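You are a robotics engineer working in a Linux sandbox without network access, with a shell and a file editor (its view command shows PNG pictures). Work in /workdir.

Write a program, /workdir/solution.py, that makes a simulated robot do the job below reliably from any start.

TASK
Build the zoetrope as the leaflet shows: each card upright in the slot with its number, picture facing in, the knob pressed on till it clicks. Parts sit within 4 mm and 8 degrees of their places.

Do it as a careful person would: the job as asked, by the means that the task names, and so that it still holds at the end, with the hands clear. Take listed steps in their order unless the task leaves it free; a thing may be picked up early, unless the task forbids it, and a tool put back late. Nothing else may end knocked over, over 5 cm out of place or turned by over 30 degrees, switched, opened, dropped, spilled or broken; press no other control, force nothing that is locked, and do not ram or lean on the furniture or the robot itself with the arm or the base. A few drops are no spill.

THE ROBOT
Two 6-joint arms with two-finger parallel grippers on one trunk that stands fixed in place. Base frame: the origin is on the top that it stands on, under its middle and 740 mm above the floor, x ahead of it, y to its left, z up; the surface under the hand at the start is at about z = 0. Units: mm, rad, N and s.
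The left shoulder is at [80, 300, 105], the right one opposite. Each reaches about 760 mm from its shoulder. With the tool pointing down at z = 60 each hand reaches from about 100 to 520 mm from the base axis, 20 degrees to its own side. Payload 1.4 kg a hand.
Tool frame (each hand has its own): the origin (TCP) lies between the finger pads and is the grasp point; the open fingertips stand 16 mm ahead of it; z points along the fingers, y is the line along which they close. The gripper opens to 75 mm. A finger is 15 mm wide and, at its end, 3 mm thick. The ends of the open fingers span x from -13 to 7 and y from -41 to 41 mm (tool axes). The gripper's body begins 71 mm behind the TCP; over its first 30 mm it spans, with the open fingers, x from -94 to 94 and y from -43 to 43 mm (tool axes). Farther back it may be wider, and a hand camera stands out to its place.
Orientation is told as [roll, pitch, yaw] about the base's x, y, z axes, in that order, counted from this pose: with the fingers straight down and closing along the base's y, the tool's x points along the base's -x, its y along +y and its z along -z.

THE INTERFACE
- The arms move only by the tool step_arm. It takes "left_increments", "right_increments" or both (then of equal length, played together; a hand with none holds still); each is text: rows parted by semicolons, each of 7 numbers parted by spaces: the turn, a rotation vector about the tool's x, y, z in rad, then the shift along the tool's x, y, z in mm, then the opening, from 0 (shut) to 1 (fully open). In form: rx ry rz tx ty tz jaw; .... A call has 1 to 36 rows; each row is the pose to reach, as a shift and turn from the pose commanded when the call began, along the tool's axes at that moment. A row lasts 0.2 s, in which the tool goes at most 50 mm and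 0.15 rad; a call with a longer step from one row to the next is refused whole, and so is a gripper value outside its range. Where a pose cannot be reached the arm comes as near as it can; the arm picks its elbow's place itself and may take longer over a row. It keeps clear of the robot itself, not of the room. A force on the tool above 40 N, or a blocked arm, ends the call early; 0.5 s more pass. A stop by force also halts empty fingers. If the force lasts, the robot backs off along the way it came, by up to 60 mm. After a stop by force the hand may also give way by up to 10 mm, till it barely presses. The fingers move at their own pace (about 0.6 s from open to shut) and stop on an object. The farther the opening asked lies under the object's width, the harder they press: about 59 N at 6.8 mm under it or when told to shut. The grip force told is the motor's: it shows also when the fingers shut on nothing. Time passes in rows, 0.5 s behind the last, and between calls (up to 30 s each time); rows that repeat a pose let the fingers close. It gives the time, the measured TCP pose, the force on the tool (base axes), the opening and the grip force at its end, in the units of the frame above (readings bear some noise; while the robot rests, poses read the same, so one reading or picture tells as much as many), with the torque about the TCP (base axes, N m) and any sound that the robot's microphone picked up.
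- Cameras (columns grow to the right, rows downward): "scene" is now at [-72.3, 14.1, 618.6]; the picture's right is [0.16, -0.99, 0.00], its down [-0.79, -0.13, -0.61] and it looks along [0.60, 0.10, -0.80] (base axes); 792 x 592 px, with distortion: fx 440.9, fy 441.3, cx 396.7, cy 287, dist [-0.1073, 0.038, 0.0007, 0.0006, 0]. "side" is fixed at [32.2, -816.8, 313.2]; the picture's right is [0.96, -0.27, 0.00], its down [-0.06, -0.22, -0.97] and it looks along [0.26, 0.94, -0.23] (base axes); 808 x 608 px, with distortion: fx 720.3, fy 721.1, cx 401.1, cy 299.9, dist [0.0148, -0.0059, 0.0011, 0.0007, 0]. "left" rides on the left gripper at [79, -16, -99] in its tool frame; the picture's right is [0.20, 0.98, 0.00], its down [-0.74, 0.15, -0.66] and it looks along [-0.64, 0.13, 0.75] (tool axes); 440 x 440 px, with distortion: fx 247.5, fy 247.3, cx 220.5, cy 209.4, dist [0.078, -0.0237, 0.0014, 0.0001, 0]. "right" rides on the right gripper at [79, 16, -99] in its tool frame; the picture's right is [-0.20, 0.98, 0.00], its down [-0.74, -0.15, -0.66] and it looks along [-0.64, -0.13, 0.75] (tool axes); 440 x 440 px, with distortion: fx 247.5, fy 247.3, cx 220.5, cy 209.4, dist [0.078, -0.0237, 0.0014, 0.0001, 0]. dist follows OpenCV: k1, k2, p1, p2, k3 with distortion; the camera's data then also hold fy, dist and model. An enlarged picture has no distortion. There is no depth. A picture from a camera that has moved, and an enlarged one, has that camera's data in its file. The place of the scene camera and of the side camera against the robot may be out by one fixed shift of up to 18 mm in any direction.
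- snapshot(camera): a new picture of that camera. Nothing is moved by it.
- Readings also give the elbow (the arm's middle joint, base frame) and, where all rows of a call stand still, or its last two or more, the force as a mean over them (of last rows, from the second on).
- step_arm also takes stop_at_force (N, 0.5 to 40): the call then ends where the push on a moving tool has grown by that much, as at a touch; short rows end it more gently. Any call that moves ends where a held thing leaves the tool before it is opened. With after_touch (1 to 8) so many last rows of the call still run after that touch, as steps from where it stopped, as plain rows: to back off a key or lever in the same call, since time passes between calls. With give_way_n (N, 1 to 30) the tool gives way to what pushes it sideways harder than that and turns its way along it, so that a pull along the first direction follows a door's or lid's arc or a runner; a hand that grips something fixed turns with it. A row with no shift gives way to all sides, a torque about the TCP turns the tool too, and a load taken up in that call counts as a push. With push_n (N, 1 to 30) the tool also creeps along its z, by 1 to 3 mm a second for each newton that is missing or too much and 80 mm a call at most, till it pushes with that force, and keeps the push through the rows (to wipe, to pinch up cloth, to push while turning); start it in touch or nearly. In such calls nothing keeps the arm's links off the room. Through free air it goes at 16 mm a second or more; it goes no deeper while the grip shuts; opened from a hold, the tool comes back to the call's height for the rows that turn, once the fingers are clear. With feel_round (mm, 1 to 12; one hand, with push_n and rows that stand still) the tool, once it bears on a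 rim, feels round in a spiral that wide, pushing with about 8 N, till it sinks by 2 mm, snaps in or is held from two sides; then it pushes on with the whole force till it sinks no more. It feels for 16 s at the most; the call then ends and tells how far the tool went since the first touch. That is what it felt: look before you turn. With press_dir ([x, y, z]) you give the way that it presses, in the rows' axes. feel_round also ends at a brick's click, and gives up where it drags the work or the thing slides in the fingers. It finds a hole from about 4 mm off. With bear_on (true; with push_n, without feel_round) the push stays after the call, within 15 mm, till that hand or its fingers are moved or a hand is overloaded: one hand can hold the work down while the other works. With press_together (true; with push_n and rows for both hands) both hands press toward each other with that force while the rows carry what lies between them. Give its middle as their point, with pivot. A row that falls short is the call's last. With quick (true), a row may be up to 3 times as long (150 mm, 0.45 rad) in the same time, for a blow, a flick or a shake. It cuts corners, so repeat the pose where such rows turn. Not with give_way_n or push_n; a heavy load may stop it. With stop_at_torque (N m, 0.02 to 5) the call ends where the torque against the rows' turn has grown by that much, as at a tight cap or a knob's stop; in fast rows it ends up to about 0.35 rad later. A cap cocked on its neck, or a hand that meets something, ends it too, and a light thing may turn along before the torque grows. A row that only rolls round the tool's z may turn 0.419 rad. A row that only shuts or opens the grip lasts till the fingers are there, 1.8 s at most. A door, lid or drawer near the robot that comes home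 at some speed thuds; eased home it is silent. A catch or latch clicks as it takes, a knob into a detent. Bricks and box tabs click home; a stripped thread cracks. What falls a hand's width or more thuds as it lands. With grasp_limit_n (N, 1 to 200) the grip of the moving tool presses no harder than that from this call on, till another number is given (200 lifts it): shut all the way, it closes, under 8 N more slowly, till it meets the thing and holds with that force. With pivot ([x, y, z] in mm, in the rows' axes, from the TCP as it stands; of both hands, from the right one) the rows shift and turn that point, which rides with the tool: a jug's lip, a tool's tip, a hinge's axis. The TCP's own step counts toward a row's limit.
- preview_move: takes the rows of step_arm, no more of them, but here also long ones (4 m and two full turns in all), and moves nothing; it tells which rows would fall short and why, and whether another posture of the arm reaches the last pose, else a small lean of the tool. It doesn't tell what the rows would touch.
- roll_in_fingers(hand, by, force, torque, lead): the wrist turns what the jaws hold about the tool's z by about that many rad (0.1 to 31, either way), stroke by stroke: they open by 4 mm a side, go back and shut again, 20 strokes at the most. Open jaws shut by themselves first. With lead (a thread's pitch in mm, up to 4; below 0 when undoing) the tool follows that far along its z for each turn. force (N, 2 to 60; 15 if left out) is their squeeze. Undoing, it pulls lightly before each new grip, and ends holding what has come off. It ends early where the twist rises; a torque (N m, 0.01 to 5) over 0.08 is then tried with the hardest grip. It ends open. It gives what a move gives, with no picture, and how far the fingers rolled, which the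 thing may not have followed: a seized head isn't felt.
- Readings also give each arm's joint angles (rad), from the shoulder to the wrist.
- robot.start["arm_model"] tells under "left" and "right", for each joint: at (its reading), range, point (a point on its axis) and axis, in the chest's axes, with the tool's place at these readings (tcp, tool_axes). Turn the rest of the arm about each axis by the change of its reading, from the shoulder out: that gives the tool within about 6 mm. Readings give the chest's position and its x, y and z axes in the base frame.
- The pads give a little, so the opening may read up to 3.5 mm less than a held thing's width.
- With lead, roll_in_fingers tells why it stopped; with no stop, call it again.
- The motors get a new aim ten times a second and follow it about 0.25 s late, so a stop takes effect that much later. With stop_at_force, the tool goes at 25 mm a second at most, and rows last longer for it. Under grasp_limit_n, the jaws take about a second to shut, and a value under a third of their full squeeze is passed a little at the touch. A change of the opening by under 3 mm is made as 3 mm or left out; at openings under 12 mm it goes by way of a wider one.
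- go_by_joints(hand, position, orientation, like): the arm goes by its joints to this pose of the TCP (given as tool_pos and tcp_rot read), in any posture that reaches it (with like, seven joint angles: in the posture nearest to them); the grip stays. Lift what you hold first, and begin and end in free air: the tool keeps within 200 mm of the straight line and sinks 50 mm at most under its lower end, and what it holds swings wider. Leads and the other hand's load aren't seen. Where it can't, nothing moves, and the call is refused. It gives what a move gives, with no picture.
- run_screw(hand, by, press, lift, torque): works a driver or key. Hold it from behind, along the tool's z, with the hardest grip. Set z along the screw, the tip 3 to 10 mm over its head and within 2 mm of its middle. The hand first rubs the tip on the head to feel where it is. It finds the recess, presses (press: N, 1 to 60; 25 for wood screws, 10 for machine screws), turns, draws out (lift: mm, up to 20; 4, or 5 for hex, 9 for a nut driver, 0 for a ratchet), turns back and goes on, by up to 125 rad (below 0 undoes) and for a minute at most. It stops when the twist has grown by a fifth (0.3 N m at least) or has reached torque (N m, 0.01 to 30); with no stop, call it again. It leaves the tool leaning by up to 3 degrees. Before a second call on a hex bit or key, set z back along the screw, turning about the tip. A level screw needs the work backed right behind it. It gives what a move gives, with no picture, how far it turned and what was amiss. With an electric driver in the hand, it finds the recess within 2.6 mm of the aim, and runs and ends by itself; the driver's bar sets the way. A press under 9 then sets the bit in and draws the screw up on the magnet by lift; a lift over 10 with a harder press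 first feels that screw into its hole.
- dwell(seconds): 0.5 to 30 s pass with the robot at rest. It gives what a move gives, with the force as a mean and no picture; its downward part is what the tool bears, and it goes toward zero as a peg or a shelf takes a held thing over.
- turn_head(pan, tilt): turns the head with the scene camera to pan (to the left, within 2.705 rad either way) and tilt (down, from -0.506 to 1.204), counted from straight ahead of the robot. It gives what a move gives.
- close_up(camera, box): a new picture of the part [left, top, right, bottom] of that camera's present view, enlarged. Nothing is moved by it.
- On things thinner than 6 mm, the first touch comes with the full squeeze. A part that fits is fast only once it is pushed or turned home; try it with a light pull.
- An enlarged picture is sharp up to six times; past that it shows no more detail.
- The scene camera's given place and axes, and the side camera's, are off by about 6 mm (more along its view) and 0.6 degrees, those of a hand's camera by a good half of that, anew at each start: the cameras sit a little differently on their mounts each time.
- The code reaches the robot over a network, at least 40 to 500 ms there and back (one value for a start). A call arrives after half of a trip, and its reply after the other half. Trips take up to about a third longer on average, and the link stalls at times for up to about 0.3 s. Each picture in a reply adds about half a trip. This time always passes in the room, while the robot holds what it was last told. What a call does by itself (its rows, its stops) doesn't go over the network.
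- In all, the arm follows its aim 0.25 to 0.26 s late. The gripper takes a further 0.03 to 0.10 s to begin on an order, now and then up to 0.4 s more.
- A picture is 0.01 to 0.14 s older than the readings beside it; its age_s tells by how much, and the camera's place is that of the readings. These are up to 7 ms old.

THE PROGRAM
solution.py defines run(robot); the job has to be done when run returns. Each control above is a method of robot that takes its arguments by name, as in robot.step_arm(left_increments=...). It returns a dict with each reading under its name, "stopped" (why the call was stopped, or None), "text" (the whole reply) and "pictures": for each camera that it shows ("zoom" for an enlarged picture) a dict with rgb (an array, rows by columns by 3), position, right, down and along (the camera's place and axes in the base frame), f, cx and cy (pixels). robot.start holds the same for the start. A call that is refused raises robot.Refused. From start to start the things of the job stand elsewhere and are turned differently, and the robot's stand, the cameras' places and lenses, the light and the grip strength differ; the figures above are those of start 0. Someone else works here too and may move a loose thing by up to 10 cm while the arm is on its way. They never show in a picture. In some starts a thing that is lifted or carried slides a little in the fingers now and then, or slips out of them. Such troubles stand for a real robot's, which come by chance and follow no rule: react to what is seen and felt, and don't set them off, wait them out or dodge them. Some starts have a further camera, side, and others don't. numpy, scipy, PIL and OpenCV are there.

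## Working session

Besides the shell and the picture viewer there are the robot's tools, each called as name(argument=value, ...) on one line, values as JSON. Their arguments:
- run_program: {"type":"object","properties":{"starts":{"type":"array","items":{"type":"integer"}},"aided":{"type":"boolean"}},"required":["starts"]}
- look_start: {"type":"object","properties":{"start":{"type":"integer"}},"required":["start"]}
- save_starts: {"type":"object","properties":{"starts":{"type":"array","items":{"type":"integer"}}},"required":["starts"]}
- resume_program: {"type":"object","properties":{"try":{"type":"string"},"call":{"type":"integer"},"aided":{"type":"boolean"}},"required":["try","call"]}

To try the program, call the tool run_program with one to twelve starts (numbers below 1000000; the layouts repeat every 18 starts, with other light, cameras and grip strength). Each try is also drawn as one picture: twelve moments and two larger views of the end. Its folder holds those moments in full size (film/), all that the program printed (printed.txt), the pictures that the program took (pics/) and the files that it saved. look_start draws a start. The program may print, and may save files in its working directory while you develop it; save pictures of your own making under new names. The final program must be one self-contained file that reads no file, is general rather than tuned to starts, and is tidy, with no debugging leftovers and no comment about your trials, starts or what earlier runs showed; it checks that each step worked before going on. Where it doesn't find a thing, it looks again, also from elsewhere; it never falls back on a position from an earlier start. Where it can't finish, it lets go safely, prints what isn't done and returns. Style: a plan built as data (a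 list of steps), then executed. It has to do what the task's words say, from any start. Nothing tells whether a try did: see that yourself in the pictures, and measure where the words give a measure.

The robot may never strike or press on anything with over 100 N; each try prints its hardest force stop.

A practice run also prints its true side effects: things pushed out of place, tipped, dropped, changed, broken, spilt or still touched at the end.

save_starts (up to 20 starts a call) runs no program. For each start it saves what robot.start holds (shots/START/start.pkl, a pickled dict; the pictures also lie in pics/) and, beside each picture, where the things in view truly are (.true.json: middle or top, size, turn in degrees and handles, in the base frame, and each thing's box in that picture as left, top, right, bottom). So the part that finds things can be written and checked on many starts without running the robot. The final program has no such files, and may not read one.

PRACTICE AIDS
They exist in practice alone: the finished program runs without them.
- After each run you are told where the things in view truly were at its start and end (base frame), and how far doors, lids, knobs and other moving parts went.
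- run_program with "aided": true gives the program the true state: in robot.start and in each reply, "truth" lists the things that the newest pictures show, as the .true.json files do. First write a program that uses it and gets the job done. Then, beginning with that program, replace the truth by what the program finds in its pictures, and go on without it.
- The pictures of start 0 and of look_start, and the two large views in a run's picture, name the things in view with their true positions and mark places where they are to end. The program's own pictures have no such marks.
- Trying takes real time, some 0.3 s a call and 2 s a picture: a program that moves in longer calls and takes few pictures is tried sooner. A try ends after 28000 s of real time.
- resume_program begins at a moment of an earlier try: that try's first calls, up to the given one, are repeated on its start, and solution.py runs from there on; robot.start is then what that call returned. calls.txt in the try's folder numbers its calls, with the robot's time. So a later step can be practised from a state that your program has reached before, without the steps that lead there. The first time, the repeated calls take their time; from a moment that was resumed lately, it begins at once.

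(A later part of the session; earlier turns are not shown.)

```bash
cd /workdir && wc -l src/* && cat src/a_kin.py src/b_view.py
```

```text
  148 src/a_kin.py
  240 src/b_view.py
  107 src/c_fit.py
  230 src/d_kit.py
  113 src/e_belief.py
  229 src/f_rig.py
  120 src/g_eyes.py
  259 src/g_find.py
  154 src/h_plan.py
  389 src/i_job.py
 1989 total
import math
from contextlib import suppress
from dataclasses import dataclass
from functools import cached_property, lru_cache
from itertools import chain, product

import numpy as np
import cv2
from scipy.optimize import linear_sum_assignment
from scipy.spatial import ConvexHull, cKDTree
from scipy.spatial.transform import Rotation

EX, EY, EZ = np.eye(3)
DOWN = np.diag([-1.0, 1.0, -1.0])


# ---------------------------------------------------------------- geometry

def rot(v):
    return cv2.Rodrigues(np.asarray(v, float))[0]


def rotvec(R):
    return Rotation.from_matrix(R).as_rotvec()


def frame(R=None, p=(0, 0, 0)):
    T = np.eye(4)
    if R is not None:
        T[:3, :3] = R
    T[:3, 3] = p
    return T


def inv(T):
    return frame(T[:3, :3].T, -T[:3, :3].T @ T[:3, 3])


def apply(T, X):
    return np.asarray(X, float) @ T[:3, :3].T + T[:3, 3]


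def norm(v):
    return float(np.linalg.norm(v))


def unit(v):
    return np.asarray(v, float) / max(norm(v), 1e-12)


def wrap(a, period=2 * math.pi):
    return (a + period / 2) % period - period / 2


def pointing(a, b):
    """A frame at a whose z points to b."""
    z = unit(np.subtract(b, a))
    x = unit(np.cross(EY if abs(z[1]) < 0.9 else EX, z))
    return frame(np.array([x, np.cross(z, x), z]).T, a)


def spun(angle):
    return frame(rot(EZ * angle))


def raised(T, height):
    return frame(None, EZ * height) @ T


def blend(A, B, share):
    step = inv(A) @ B
    return A @ frame(rot(rotvec(step[:3, :3]) * share), step[:3, 3] * share)


def bearing(v):
    return math.atan2(v[1], v[0])


def tilt(T):
    return math.acos(max(-1.0, min(1.0, T[2, 2])))


def tool_axes(heading, lean):
    """Fingers down, closing across the heading, then leaned to point along it."""
    return rot(EZ * heading) @ rot(-EY * lean) @ DOWN


# ---------------------------------------------------------------- arm kinematics

FOOT = {"left": np.array([60.0, 300.0, 105.0]), "right": np.array([60.0, -300.0, 105.0])}
SHOULDER, UPPER, FORE, FORE_BEND, WRIST = 20.0, 264.0, math.hypot(245, 60), math.atan2(60, 245), 74.0
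WRIST_TO_TCP = np.array([44.0, 0.0, 166.25])
Q_LOW = np.array([-2.58, -1.535, 0.035, -1.535, -1.535, -2.059])
Q_HIGH = np.array([2.58, 2.059, 3.054, 1.535, 1.535, 2.059])
STIFFNESS = np.array([80, 80, 80, 10, 10, 10]) * 1000.0     # N mm a radian
LATENESS = np.array([0, 0, 0, 0.47, 0.47, 0.47])            # rows by which the wrist trails the rest


def joints_of(side, reading):
    s = 1 if side == "left" else -1
    q = reading[side + "_joint angles"]
    return np.array([-s * q[0], q[1], q[3], q[4], s * (q[5] - math.pi / 2), s * q[6]])


def links(side, q):
    """Shoulder, elbow, the two wrist points, and the tool's frame."""
    turn = rot(EZ * q[0])
    fore = q[1] + q[2] - FORE_BEND
    shoulder = FOOT[side] + turn[:, 0] * SHOULDER
    elbow = shoulder + turn @ [UPPER * math.sin(q[1]), 0, UPPER * math.cos(q[1])]
    wrist = elbow + turn @ [FORE * math.sin(fore), 0, FORE * math.cos(fore)]
    pitched = turn @ rot(EY * (q[1] + q[2] + q[3] - math.pi))
    cross = wrist - pitched[:, 2] * WRIST
    R = pitched @ rot(EX * q[4]) @ rot(EZ * q[5]) @ DOWN
    return shoulder, elbow, wrist, cross, frame(R, cross + R @ WRIST_TO_TCP)


def forward(side, q):
    return links(side, q)[4]


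def inverse(side, T):
    """Joint angles for a tool frame (limits not checked), or None beyond the arm's length."""
    R = T[:3, :3]
    w = T[:3, 3] - R @ WRIST_TO_TCP - FOOT[side]
    turn = math.atan2(w[1], w[0])
    M = rot(-EZ * turn) @ R @ DOWN
    pitch, swing, roll = math.atan2(M[0, 2], M[2, 2]), -math.asin(max(-1, min(1, M[1, 2]))), math.atan2(M[1, 0], M[1, 1])
    r = math.hypot(w[0], w[1]) - SHOULDER + WRIST * math.sin(pitch)
    z = w[2] + WRIST * math.cos(pitch)
    c = (r * r + z * z - UPPER ** 2 - FORE ** 2) / (2 * UPPER * FORE)
    if abs(c) >= 1:
        return None
    bend = math.acos(c)
    q1 = math.atan2(r, z) - math.atan2(FORE * math.sin(bend), UPPER + FORE * c)
    q2 = bend + FORE_BEND
    return np.array([turn, q1, q2, wrap(pitch + math.pi - q1 - q2), swing, roll])


def give(side, q, point, force):
    """How far beyond q the joints have to aim for a point of the tool to push with a force."""
    here = apply(forward(side, q), point)
    return np.array([(apply(forward(side, q + 1e-4 * axis), point) - here) @ force for axis in np.eye(6)]) / 1e-4 / STIFFNESS


def pose_of(side, reading):
    R = Rotation.from_euler("xyz", reading[side + "_tcp_rot"]).as_matrix() @ DOWN
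    return frame(R, reading[side + "_tool_pos"])


# ---------------------------------------------------------------- pictures

# An edge's cue is the mix of red, green and blue that is higher inside the edge than outside it.
NONE, ANY, DARK, RED, GOLD, WHITE, BUFF = range(7)
CUES = {DARK: (-0.4, -0.4, -0.2), RED: (0.8, -1.2, 0.0), GOLD: (0.6, 0.0, -1.1), WHITE: (-0.5, 0.0, 1.3), BUFF: (0.75, 0.75, -1.5)}


class View:
    """A picture as a pinhole camera would take it."""

    def __init__(self, picture, camera):
        self.camera = camera
        self.f = np.array([picture["f"], picture.get("fy", picture["f"])], float)
        self.c = np.array([picture["cx"], picture["cy"]], float)
        self.rgb = np.ascontiguousarray(picture["rgb"], np.uint8)
        if picture.get("dist") is not None:
            self.rgb = cv2.undistort(self.rgb, lens_of(picture)[0], lens_of(picture)[1])
        self.size = np.array(self.rgb.shape[1::-1])
        self.blurs = {}
        grain = self.blurred(0.8)[::3, ::3] - self.blurred(1.6)[::3, ::3]
        self.grain = 1.5 * float(np.median(np.abs(grain)))

    def blurred(self, sigma):
        if sigma not in self.blurs:
            self.blurs[sigma] = cv2.GaussianBlur(self.rgb.astype(np.float32), (0, 0), sigma)
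        return self.blurs[sigma]

    def pixels(self, Y):
        return Y[..., :2] / np.maximum(Y[..., 2:], 1.0) * self.f + self.c

    def rays(self, uv):
        xy = (np.asarray(uv, float) - self.c) / self.f
        return np.concatenate([xy, np.ones(xy.shape[:-1] + (1,))], -1)

    def shows(self, uv, border=3):
        return ((uv >= border) & (uv <= self.size - 1 - border)).all(-1)


def lens_of(picture):
    K = np.array([[picture["f"], 0, picture["cx"]], [0, picture.get("fy", picture["f"]), picture["cy"]], [0, 0, 1.0]])
    return K, np.array(picture["dist"], float) if picture.get("dist") is not None else np.zeros(5)


def camera_frame(picture):
    axes = np.array([picture["right"], picture["down"], picture["along"]], float).T
    return frame(Rotation.from_matrix(axes).as_matrix(), picture["position"])


def sample(image, uv):
    uv = np.asarray(uv, np.float32)
    grid = uv.reshape(-1, uv.shape[-2], 2)
    out = cv2.remap(image, grid, None, cv2.INTER_LINEAR, borderMode=cv2.BORDER_REPLICATE)
    return out.reshape(uv.shape[:-1] + image.shape[2:])


def dots(a, b):
    return (a * b).sum(-1)


# ---------------------------------------------------------------- shapes

class Solid:
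    """A convex lump, for what hides what and for clearances."""

    def __init__(self, corners):
        self.corners = np.asarray(corners, float)
        self.planes = np.unique(ConvexHull(self.corners).equations.round(5), axis=0)
        self.middle = (self.corners.min(0) + self.corners.max(0)) / 2
        self.radius = np.linalg.norm(self.corners - self.middle, axis=1).max()

    def distance(self, X):
        return (X @ self.planes[:, :3].T + self.planes[:, 3]).max(-1)

    def hides(self, X, eye, grow):
        way = eye - X
        t = np.clip(dots(self.middle - X, way) / dots(way, way), 0, 1)
        near = np.linalg.norm(X + t[:, None] * way - self.middle, axis=1) < self.radius + max(grow, 0)
        if near.any():
            out = X[near] @ self.planes[:, :3].T + self.planes[:, 3] - grow
            rate = way[near] @ self.planes[:, :3].T + 1e-9
            t = -out / rate
            near[near] = np.where(rate < 0, t, 0).max(1).clip(0) < np.where(rate > 0, t, 1).min(1).clip(None, 1)
        return near


def block(xs, ys, zs):
    return np.array([(x, y, z) for x in xs for y in ys for z in zs], float)


def circle(r, z, n=16, phase=0.0):
    a = phase + np.arange(n) * 2 * math.pi / n
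    return np.stack([r * np.cos(a), r * np.sin(a), np.full(n, float(z))], 1)


def rod(a, b, r, rings=2):
    return apply(pointing(a, b), np.vstack([circle(r, z, 8) for z in np.linspace(0, math.dist(a, b), rings)]))


class Shape:
    """Points on a part's edges. Each has two faces, and cues for when the first, the second or both show."""

    def __init__(self, pitch):
        self.pitch, self.rows, self.flanks, self.solids = pitch, np.zeros((0, 15)), [], []
        self.pattern = None

    @cached_property
    def cloud(self):
        """Points that stand for the part in clearances and in framing pictures."""
        points = np.vstack([solid.corners for solid in self.solids] + [self.rows[:, :3]])
        return points[np.unique(np.floor(points / 4), axis=0, return_index=True)[1]]

    @cached_property
    def middle(self):
        return (self.cloud.min(0) + self.cloud.max(0)) / 2

    @cached_property
    def radius(self):
        return float(np.linalg.norm(self.cloud - self.middle, axis=1).max())

    def add(self, *columns):
        n = len(columns[0])
        self.rows = np.vstack([self.rows, np.hstack([np.broadcast_to(c, (n, 3)) for c in columns])])

    def spread(self, length):
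        n = max(1, round(length / self.pitch))
        return ((np.arange(n) + 0.5) / n)[:, None]

    def line(self, a, b, face1, face2, cues, R=np.eye(3)):
        a, b = R @ a, R @ b
        self.add(a + (b - a) * self.spread(norm(b - a)), unit(b - a), R @ unit(face1), R @ unit(face2), cues)

    def painted(self, a, b, face, cue):
        """A border between colours on a flat face; the cue's inside lies left of the way from a to b."""
        out = 0.01 * unit(np.cross(np.subtract(b, a), face))
        self.line(a, b, face - out, face + out, (NONE, NONE, cue))

    def rim(self, r, z, face1, face2, cues):
        """A circular edge; its faces are given as (outward, upward)."""
        out = circle(1, 0, max(12, round(2 * math.pi * r / self.pitch)))
        faces = [out * unit(f)[0] + EZ * unit(f)[1] for f in (face1, face2)]
        self.add(out * r + EZ * z, np.cross(EZ, out), *faces, cues)

    def turned(self, profile, cue, creases=(), skip=()):
        """A convex body of revolution from (radius, height) pairs, bottom to top."""
        faces = [(0, -1)] + [(b[1] - a[1], a[0] - b[0]) for a, b in zip(profile, profile[1:])] + [(0, 1)]
        for k, (r, z) in enumerate(profile):
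            if k not in skip:
                self.rim(r, z, faces[k], faces[k + 1], (cue, cue, ANY if k in creases else NONE))
        self.flanks += [(*a, *b, cue) for a, b in zip(profile, profile[1:]) if math.dist(a, b) > 2]
        self.solids.append(Solid(np.vstack([circle(r, z) for r, z in profile])))

    def outline(self, eye):
        """Points, tangents, outward directions and cues of the edges that face an eye."""
        P, D, A, B, C = np.split(self.rows, 5, axis=1)
        sight = (eye - P) / np.linalg.norm(eye - P, axis=1, keepdims=True)
        a, b = dots(A, sight) > 0, dots(B, sight) > 0
        parts = [(P, D, np.where((a & b)[:, None], B - A, A + B), np.select([a & b, a, b], [C[:, 2], C[:, 0], C[:, 1]]))]
        for r0, z0, r1, z1, cue in self.flanks:
            c = (r0 + (r1 - r0) * (eye[2] - z0) / (z1 - z0)) / max(math.hypot(*eye[:2]), 1e-6)
            for s in (-1, 1) if abs(c) < 1 else ():
                out = circle(1, 0, 1, math.atan2(eye[1], eye[0]) + s * math.acos(c))[0]
                way = out * (r1 - r0) + EZ * (z1 - z0)
                X = out * r0 + EZ * z0 + way * self.spread(norm(way))
                parts.append((X, X * 0 + unit(way), X * 0 + out * (z1 - z0) + EZ * (r0 - r1), np.full(len(X), cue)))
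        P, D, O, C = (np.concatenate(column) for column in zip(*parts))
        keep = C != NONE
        for solid in self.solids:
            keep &= ~solid.hides(P, eye, -0.3)
        return P[keep], D[keep], O[keep], C[keep].astype(int)


# ---------------------------------------------------------------- matching edges

def image_edges(view, M, P, D, O):
    """Edge points of a part at M in the camera's frame: their places there, pixels and outward normals."""
    Y = apply(M, P)
    uv = view.pixels(Y)
    along = view.pixels(Y + 0.1 * D @ M[:3, :3].T) - uv
    n = along[:, ::-1] * (1, -1) / (np.linalg.norm(along, axis=1, keepdims=True) + 1e-9)
    return Y, uv, n * np.where(dots(n, view.pixels(Y + 0.1 * O @ M[:3, :3].T) - uv) < 0, -1, 1)[:, None]


def cue_steps(fall, cues):
    """How strongly colour differences (inside less outside) show each edge's cue."""
    out = np.linalg.norm(fall, axis=-1) * 0.6
    for cue in set(cues.tolist()) - {ANY}:
        out[cues == cue] = fall[cues == cue] @ np.array(CUES[cue], np.float32)
    return out


def find_edges(view, uv, n, cues, doubt):
    """Offset along each normal to the likeliest edge within a few `doubt` pixels, and its clearness (0..1)."""
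    reach = int(2.5 * doubt + 3)
    s = np.arange(-reach - 1, reach + 2, dtype=float)
    line = uv[:, None] + n[:, None] * s[:, None]
    side = (n[:, ::-1] * (1.5, -1.5))[:, None]
    left, mid, right = (sample(view.blurred(0.8), line + k * side) for k in (-1, 0, 1))
    colour = (left + mid + right) / 3
    fall = colour[:, :-2] - colour[:, 2:]
    step = cue_steps(fall, cues)
    square = dots(fall, fall)
    aslant = dots(left - right, left - right)[:, 1:-1]
    floor = 2.0 + 4.0 * view.grain + 0.02 * colour[:, 1:-1].mean(-1)
    clear = step.clip(0) ** 2 / (step ** 2 + floor ** 2) * square / (square + aslant + 1e-6)
    peak = np.zeros(step.shape, bool)
    peak[:, 1:-1] = (step[:, 1:-1] >= step[:, :-2]) & (step[:, 1:-1] > step[:, 2:])
    worth = peak * clear * step.clip(0) ** 0.3 * np.exp(-0.5 * (s[1:-1] / (1.5 * doubt + 0.5)) ** 2)
    i, k = np.arange(len(uv)), worth.argmax(1).clip(1, step.shape[1] - 2)
    a, b, c = step[i, k - 1], step[i, k], step[i, k + 1]
    return s[k + 1] + np.clip(0.5 * (a - c) / np.minimum(a - 2 * b + c, -1e-6), -0.5, 0.5), clear[i, k] * peak[i, k]


def likely_shifts(view, uv, n, cues, spread, slack, count):
    """Picture shifts, within the 2 x 2 covariance `spread`, that lay an outline on edges to about `slack` pixels."""
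    every = max(1, len(uv) // 160)
    uv, n, cues = uv[::every], n[::every], cues[::every]
    reach = np.minimum(3.5 * np.sqrt(np.diag(spread)), view.size * 0.7)
    cell = max(1.0, slack, reach.max() / 45)
    small = cv2.resize(view.blurred(0.8), None, fx=1 / cell, fy=1 / cell, interpolation=cv2.INTER_AREA)
    small = cv2.GaussianBlur(small, (0, 0), 0.7)
    gx, gy = cv2.Sobel(small, -1, 1, 0) / -4, cv2.Sobel(small, -1, 0, 1) / -4
    rx, ry = np.ceil(reach / cell).astype(int) + 1
    total = np.zeros((2 * ry + 1, 2 * rx + 1), np.float32)
    at = np.round((uv + 0.5) / cell - 0.5).astype(int)
    for cue in set(cues.tolist()):
        mix = np.array(CUES.get(cue, (0.3, 0.3, 0.4)), np.float32)
        g = np.stack([gx @ mix, gy @ mix], -1)
        g /= np.sqrt(dots(g, g) + (5 + 3 * view.grain) ** 2)[..., None]
        g = np.pad(g, ((2 * ry, 2 * ry), (2 * rx, 2 * rx), (0, 0)))
        for (x, y), normal in zip(at[cues == cue] + (rx, ry), n[cues == cue].astype(np.float32)):
            patch = g[max(y, 0):y + 2 * ry + 1, max(x, 0):x + 2 * rx + 1]
            if min(x, y) >= 0 and patch.shape[:2] == total.shape:
                agree = patch @ normal
                total += (np.abs(agree) if cue == ANY else agree.clip(0)) ** 3
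    shifts = np.stack(np.meshgrid(np.arange(-rx, rx + 1), np.arange(-ry, ry + 1)), -1) * cell
    total *= np.exp(-0.02 * dots(shifts @ np.linalg.inv(spread + np.eye(2)), shifts))
    peaks = (total == cv2.dilate(total, np.ones((5, 5)))) & (total >= 0.7 * total.max())
    return shifts[peaks][np.argsort(-total[peaks])[:count]], cell
```

```bash
cd /workdir && cat src/c_fit.py src/d_kit.py
```

```text
def twisted(step):
    return frame(rot(step[:3]), step[3:])


def adjoint(T):
    """Carries a small motion (turn, shift) from a frame's own axes to its parent's."""
    R, A = T[:3, :3], np.zeros((6, 6))
    A[:3, :3] = A[3:, 3:] = R
    A[3:, :3] = np.cross(T[:3, 3], R.T).T
    return A


def pixel_rates(view, M, P):
    """How the pixels of a part's points move with a small motion of the part in its own frame."""
    Y = apply(M, P)
    g = np.zeros((len(P), 2, 3))
    g[:, 0, 0], g[:, 1, 1] = view.f[0] / Y[:, 2], view.f[1] / Y[:, 2]
    g[:, :, 2] = -view.f * Y[:, :2] / Y[:, 2:] ** 2
    g = g @ M[:3, :3]
    return np.concatenate([np.cross(P[:, None], g), g], -1)


@dataclass
class Match:
    """What one picture tells of a part's pose M in the camera's frame, as a correction to the expected pose."""
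    M: np.ndarray
    step: np.ndarray
    information: np.ndarray
    pull: np.ndarray
    score: float            # the share of the outline that lies on edges
    closure: float          # the same, with each side of the outline counting alike and a missing one dearly
    count: int
    surprise: float

    @property
    def merit(self):
        return self.score - 0.003 * self.surprise


def settle_outline(view, M, cov, outline, step, doubt):
    """Draws an outline onto the picture's edges from a first guess."""
    prior = np.linalg.inv(cov + 1e-10 * np.eye(6))
    doubts = [max(1.0, doubt * 0.62 ** k) for k in range(int(math.log(max(doubt, 1)) / 0.478) + 4)]
    for k, doubt in enumerate(doubts):
        now = M @ twisted(step)
        if k in (0, len(doubts) - 3):
            edges = outline(now)
        Y, uv, n = image_edges(view, now, *edges[:3])
        seen = view.shows(uv) & (Y[:, 2] > 30)
        if seen.sum() < 8:
            return None
        offset, clear = find_edges(view, uv[seen], n[seen], edges[3][seen], doubt)
        J = np.einsum("ni,nij->nj", n[seen], pixel_rates(view, now, edges[0][seen]))
        J = np.hstack([J[:, :3] @ rot(-step[:3] / 2), J[:, 3:] @ rot(-step[:3])])
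        noise = np.hypot(0.4, 0.12 * view.f[0] / Y[seen, 2])
        wanted = offset + J @ step
        for _ in range(4):
            miss = wanted - J @ step
            weight = clear / (1 + (miss / (0.8 * doubt + noise)) ** 2) ** 2
            weight = weight / noise ** 2 * min(1, 40 / seen.sum()) / doubt
            information, pull = J.T @ (J * weight[:, None]), J.T @ (weight * wanted)
            step = np.linalg.solve(information + prior, pull)
    hit = clear * (np.abs(wanted - J @ step) < 0.5 + 1.5 * noise)
    sides = np.maximum(n[seen] @ circle(1, 0, 8)[:, :2].T, 0) ** 8
    closure = np.exp(np.average(np.log(hit @ sides / (sides.sum(0) + 1e-9) + 0.1), weights=np.minimum(sides.sum(0), 3))) - 0.1
    return Match(M @ twisted(step), step, information, pull, hit.mean(), closure, len(hit), step @ prior @ step)


def match_outline(view, M, cov, outline, tries=3):
    """Finds a part expected at M, give or take `cov`; `outline` gives its visible edges for a pose."""
    P, D, O, cues = outline(M)
    if len(P) < 8:
        return None
    Y, uv, n = image_edges(view, M, P, D, O)
    near = view.shows(uv, -40) & (Y[:, 2] > 30)
    if near.sum() < 8:
        return None
    rates = pixel_rates(view, M, P[near])
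    mean = rates.mean(0)
    spread = mean @ cov @ mean.T
    gain = cov @ mean.T @ np.linalg.inv(spread + 0.25 * np.eye(2))
    J = np.einsum("ni,nij->nj", n[near], rates)
    slack = math.sqrt(max(np.mean(dots(J @ (cov - gain @ mean @ cov), J)), 0))
    shifts, cell = likely_shifts(view, uv[near], n[near], cues[near], spread, min(slack, 0.04 * np.ptp(uv[near], axis=0).max()), tries)
    found = [settle_outline(view, M, cov, outline, gain @ shift, max(1.5, cell, slack)) for shift in shifts]
    return max(filter(None, found), key=lambda m: m.merit, default=None)


def pattern_turn(view, M, pattern, visible):
    """The turn about its axis that lays a red part's pattern on the picture, and how well it fits then (0..1)."""
    X, pale = pattern
    uv = view.pixels(apply(M, X))
    seen = view.shows(uv) & visible(M, X.reshape(-1, 3)).reshape(pale.shape)
    if seen.mean() < 0.2:
        return 0.0, 0.0
    rgb = sample(view.blurred(0.8), uv) + 4
    shade = rgb[..., 1] / (rgb[..., 0] + rgb[..., 1])
    shade = (shade - shade[seen].mean()) * seen

    def slide(a, b):
        return np.fft.irfft(np.fft.rfft(a) * np.fft.rfft(b).conj()).sum(0)

    spread = slide(seen, pale ** 2) - slide(seen, pale) ** 2 / seen.sum()
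    fit = slide(shade, pale) / np.sqrt((shade ** 2).sum() * np.maximum(spread, 0.3 * spread.max()) + 1e-9)
    return wrap(2 * math.pi * fit.argmax() / len(fit)), float(fit.max())


# ---------------------------------------------------------------- the kit (mm; each part's origin is the middle of its foot)

BOARD_HALF, BOARD_THICK = np.array([160.0, 400.0]), 10.0
SPINDLE_TIP = 140.2
SLOT_ANGLE, SLOT_RADIUS, SLOT_FLOOR, DISC_TOP, NUMBER_RADIUS = math.pi / 6, 68.1, 3.2, 13.4, 55.0
CARD_THICK, CARD_WIDTH, CARD_HEIGHT = 3.0, 32.0, 62.0
NUMBERS = range(1, 13)
CARDS = [f"card {n}" for n in NUMBERS]
STACK = ["collar", "disc", "sleeve", "ring", "washer", "knob"]

# Outlines of the digits 0 to 9, as (x, y) pairs of letters on a grid from a to z.
DIGITS = (
    "lziyfveqejfeibkaoarctevivputtwpz lvovqrqipgnelekfjkjs",
    "pzkzeverkukeeeeavavepe",
    "iyfwesjslunvpupropfgedeavavekelguovquvtxqz",
    "lzhxesislvnvpupqopkpklpkqiqgoemekfihehfcibpatcvfvjrnuquusyoz",
    "oznydjdfofoasasfwfwjtjtz osojij",
    "fzeljllmomqkqhpfnekfihehfdiblaqbudvgvktpqrmrkqkvuvuz",
    "lzixfuepejfgiclaoarbudvgvkunrqnqjpjsmvouqtuurypz lmomqkqgofmejhjk",
    "vzezevqvjhianapkvv",
    "lzhyfverhnekegeehboasbvevksnuqvutwry llolqkqgoelejgjj mvovptpqnplpkrku",
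    "ozlzhxfveseohkmjqkpgnelejgfggckanarcufvjvqtvsx mvouqsponmkojqku",
)


def numeral(n, height):
    """Closed outlines of a number around the origin, with the ink on their left."""
    text = str(n)
    return [((np.array(list(loop.encode())).reshape(-1, 2) - 109.5) / 25 + (0.77 * (k - (len(text) - 1) / 2), 0)) * height
            for k, digit in enumerate(text) for loop in DIGITS[int(digit)].split()]


def inked(loops, xy):
    """How much of each point (x, y) closed outlines cover, 0 to 1."""
    sheet = np.zeros((800, 800), np.uint8)
    cv2.fillPoly(sheet, [np.round(loop * 5 + 400).astype(np.int32) for loop in loops], 255)
    return sample(cv2.GaussianBlur(sheet, (0, 0), 2.5), xy * 5 + 400) / np.float32(255)


def slot_frame(n):
    """Where card n stands in the disc. A card's picture faces along its -x."""
    return spun(math.pi / 2 - SLOT_ANGLE * (n - 1)) @ frame(None, (SLOT_RADIUS, 0, SLOT_FLOOR))


def dial():
    return [loop + slot_frame(n)[:2, 0] * NUMBER_RADIUS for n in NUMBERS for loop in numeral(n, 11 if n < 10 else 9)]


def bored(shape, r, z, up=1):
    shape.rim(r, z, (0, up), (-1, 0), (ANY, NONE, ANY))
    return shape


def bush_shape(cue, r, height, bore, creases=(0, 3)):
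    shape = Shape(1.0)
    shape.turned([(r - 0.6, 0), (r, 0.6), (r, height - 0.6), (r - 0.6, height)], cue, creases)
    return bored(bored(shape, bore, 0, -1), bore, height)


def knob_shape():
    shape = Shape(1.0)
    shape.turned([(6.95, 0), (6.95, 12.15)], DARK, skip=(1,))
    shape.turned([(11.55, 12.15), (12.5, 20.9), (8.96, 25)], ANY)
    return shape


def stand_shape():
    shape = Shape(2.5)
    shape.turned([(54.8, 0), (54.8, 6.6), (53.85, 8), (10.9, 16.2)], DARK, skip=(3,))
    shape.turned([(11.3, 16.2), (11.3, 22)], ANY, skip=(0, 1))
    shape.turned([(3, z) for z in np.linspace(22, 122, 11)], ANY, skip=range(11))
    shape.pitch = 1.0
    shape.turned([(3, 122), (3, 137.1), (1.1, SPINDLE_TIP)], ANY, skip=(0,))
    return shape


def band(shape, inner, outer, low, high, pieces):
    half = math.tan(math.pi / pieces)
    piece = np.array([(r, s * r * half, z) for r in (inner, outer) for s in (-1, 1) for z in (low, high)])
    shape.solids += [Solid(apply(spun(2 * math.pi * k / pieces), piece)) for k in range(pieces)]


def ring_shape():
    shape = Shape(2.5)
    shape.rim(77.35, 0, (0, -1), (1, 0), (RED, RED, NONE))
    shape.rim(77.35, 9, (1, 0), (0, 1), (RED, RED, NONE))
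    shape.rim(63.9, 9, (0, 1), (-1, 0), (RED, NONE, NONE))
    shape.turned([(12.75, 5.4), (12.75, 23.2), (11.95, 24)], RED, creases=(2,), skip=(0,))
    band(shape, 64, 76.6, 0, 9, 18)
    for k in range(3):
        turn = rot(EZ * math.radians(30 + 120 * k))
        shape.solids.append(Solid(block((12, 64), (-2.87, 2.87), (5.4, 8.75)) @ turn.T))
        for s in (-1, 1):
            shape.line((16, 2.87 * s, 8.75), (58, 2.87 * s, 8.75), EZ, EY * s, (RED, NONE, NONE), turn)
    X = np.array([circle(r, 7.5, 360) for r in range(24, 54, 3)])
    spoke = block((0, 70), (-3.2, 3.2), (0,))[[0, 1, 3, 2]]
    shape.pattern = X, 1 - inked([apply(spun(math.radians(a)), spoke)[:, :2] for a in (30, 150, 270)], X[..., :2])
    return bored(shape, 3.2, 24)


def disc_shape():
    shape = Shape(3.0)
    shape.turned([(77.4, 0), (77.4, 4)], RED)
    shape.turned([(13.95, SLOT_FLOOR), (13.95, 33), (12.95, 34)], ANY, creases=(2,), skip=(0,))
    band(shape, 46, 74, SLOT_FLOOR, DISC_TOP, 12)
    for k in range(12):
        for x, y, face in ((74, 18, EX), (46, 11, -EX), (64.85, 14, (1, 0, 0.6)), (71.5, 14, (-1, 0, 0.6))):
            shape.line((x, -y, DISC_TOP), (x, y, DISC_TOP), EZ, face, (RED, NONE, RED), rot(EZ * k * SLOT_ANGLE))
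    for loop in dial():
        for a, b in zip(loop, np.roll(loop, 1, 0)):
            if math.dist(a, b) > 1.5:
                shape.painted((*a, DISC_TOP + 0.2), (*b, DISC_TOP + 0.2), EZ, RED)
    X = np.array([circle(r, DISC_TOP, 360) for r in range(48, 63)])
    shape.pattern = X, inked(dial(), X[..., :2])
    return bored(shape, 3.2, 34)


def card_shape():
    shape, water = Shape(1.5), 20.8
    for s, cues in ((-1, (WHITE, DARK, WHITE)), (1, (DARK, DARK, NONE))):
        shape.line((1.5 * s, -16, CARD_HEIGHT), (1.5 * s, 16, CARD_HEIGHT), EX * s, EZ, cues)
        shape.line((1.5 * s, -16, 0), (1.5 * s, 16, 0), EX * s, -EZ, (ANY, ANY, NONE))
        for t in (-1, 1):
            shape.line((1.5 * s, 16 * t, water), (1.5 * s, 16 * t, CARD_HEIGHT), EX * s, EY * t, cues)
            shape.line((1.5 * s, 16 * t, 0), (1.5 * s, 16 * t, water), EX * s, EY * t, (ANY, ANY, NONE))
        shape.painted((-1.5, 12 * s - 3.5, water), (-1.5, 12 * s + 3.5, water), -EX, DARK)
    shape.pitch = 0.6
    for t, s in product((-1, 1), repeat=2):
        z = CARD_HEIGHT * (s > 0)
        shape.line((-0.9, 16 * t, z), (0.9, 16 * t, z), EY * t, EZ * s, (DARK, DARK, NONE))
    shape.solids.append(Solid(block((-1.5, 1.5), (-16, 16), (0, CARD_HEIGHT))))
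    return shape


def board_shape():
    """The board that the kit lies on; its origin is the middle of its top."""
    shape = Shape(4.0)
    for k in range(4):
        x, y = BOARD_HALF[::-1] if k % 2 else BOARD_HALF
        shape.line((x, -y, 0), (x, y, 0), EZ, EX, (BUFF, NONE, NONE), rot(EZ * k * math.pi / 2))
        shape.line((x, -y, -BOARD_THICK), (x, y, -BOARD_THICK), EX, -EZ, (BUFF, NONE, NONE), rot(EZ * k * math.pi / 2))
    shape.solids.append(Solid(block(*np.outer(BOARD_HALF, (-1, 1)), (-BOARD_THICK, 0))))
    return shape


def plain_shape(*lumps):
    shape = Shape(1.0)
    shape.solids = [Solid(corners) for corners in lumps]
    return shape


# Bounds on a colour, as logarithms against the table's: brightness, red over green, green over blue.
BOARD_TONE = np.array([0.13, 0.07, 0.2])
BLACKISH = ((-9, -0.75), (-0.22, 0.24), (-0.3, 0.45))
REDDISH = ((-9, 0), (0.62, 9), (-0.3, 0.6))
GOLDEN = ((-1.5, 9), (-0.12, 0.48), (0.42, 9))
BROWNISH = ((-9, -0.5), (0.2, 0.8), (0.02, 0.65))
WHITISH = ((-0.3, 9), (-0.15, 0.15), (-0.15, 0.16))
BLUISH = ((-2.2, 0.1), (-9, -0.17), (-0.6, 0.3))


@dataclass(frozen=True)
class Part:
    shape: Shape
    colour: tuple
    patch: float            # width of its coloured patch, seen from above
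    width: float            # across the grip
    grip: float             # height of the grip over the foot
    height: float
    seat: float = 0.0       # height of the foot over the stand's, once built in
    reversible: bool = False
    recess: float = 0.0     # height of the bore's mouth over the foot
    weight: float = 0.1
    period: float = 2 * math.pi


PARTS = {
    "stand": Part(stand_shape(), BLACKISH, 100, 6, 0, SPINDLE_TIP),
    "collar": Part(bush_shape(GOLD, 11.85, 12, 3.5), GOLDEN, 22, 23.8, 9, 12, seat=26, reversible=True, weight=0.3),
    "disc": Part(disc_shape(), REDDISH, 140, 28, 22, 34, seat=38, weight=1.5),
    "sleeve": Part(bush_shape(DARK, 8.92, 32.8, 3.2), BLACKISH, 22, 18, 19, 32.8, seat=72, reversible=True),
    "ring": Part(ring_shape(), REDDISH, 150, 25.6, 19.5, 24, seat=98.5, recess=5.4, weight=0.6, period=2 * math.pi / 3),
    "washer": Part(bush_shape(ANY, 9.92, 7.8, 3.3, (1, 2)), WHITISH, 18, 20, 5.5, 7.8, seat=122.5, reversible=True),
    "knob": Part(knob_shape(), BROWNISH, 24, 25, 19.5, 25, seat=130.5),
    **dict.fromkeys(CARDS, Part(card_shape(), BLUISH, 22, 3, 51, CARD_HEIGHT)),
}
BOARD = board_shape()
HOLDER = plain_shape(block((-6, 6), (-13, 0, 13), (0, 10)))
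PEG = plain_shape(rod((0, 0, 0), (0, 0, 9), 2.5))
PEG_PLACES = ((-110, 175, 0), (-110, 110, 0), (-125, 45, 0), (100, 350, 0))
LEAFLET = plain_shape([(175 + 0.56 * z + x, y, z - 10) for x in (0, 4) for y in range(-230, 231, 20) for z in range(0, 281, 20)])
ARM_BASE = plain_shape(block((-45, 0, 45), (-100, -50, 0, 50, 100), (0, 8)), rod((0, 0, 0), (0, 0, 135), 50, 7))
MAST = plain_shape(rod((0, 0, 0), (0, 0, 15), 55), rod((0, 0, 0), (-75, 0, 450), 30, 20))


# ---------------------------------------------------------------- the hands (tool frame)

SIDES = {"left": 1, "right": -1}
FULL_OPENING = 75.0
PAD = np.array([-0.5, 0.0, 11.5])
LINKS = [plain_shape(rod((0, 0, -30), (0, 0, length + 30), r, 9)) for length, r in ((UPPER, 42), (FORE, 55), (WRIST, 42))]


def other(side):
    return "left" if side == "right" else "right"


@lru_cache(maxsize=200)
def hand_shape(width):
    shape = plain_shape(block((-105, -50, 5), (-43, 0, 43), (-95, -62)), rod((-44, 0, -95), (-44, 0, -190), 33, 3))
    levels = ((17.2, -6.7, 2.8), (-10, -30.4, 7.7), (-35, -54, 18.1), (-62, -97, 35))
    for s in (-1, 1):
        def at(x, y, z):
            return np.array([x, s * (width / 2 + y), z])
        cues = (DARK, DARK, NONE)
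        shape.line(at(4.43, -0.2, 16.68), at(-5.71, -0.2, 16.68), -s * EY, EZ, cues)
        shape.line(at(-6.71, -0.2, 16.68), at(-39.2, 1.18, -20), -s * EY, (-1, 0, 1), cues)
        shape.line(at(5.43, 3.2, 15), at(5.43, 7.65, -9.8), EX, (0, s, 0.2), cues)
        shape.line(at(5.43, 7.65, -9.8), at(5.43, 18.1, -35), EX, (0, s, 0.5), cues)
        shape.line(at(5.43, -0.2, 15), at(5.43, 1.18, -20), EX, -s * EY, cues)
        for pair in zip(levels, levels[1:]):
            shape.solids.append(Solid([at(x, y, z) for z, back, thick in pair for x in (back, 5.43) for y in (0.6 - 0.04 * z, thick)]))
    return shape


def camera_shape(side):
    y = -17 * SIDES[side]
    return plain_shape(block((72, 104), (y - 13, y + 13), (-131, -99)), rod((87, y, -125), (-17, 0, -135), 8, 5))
```

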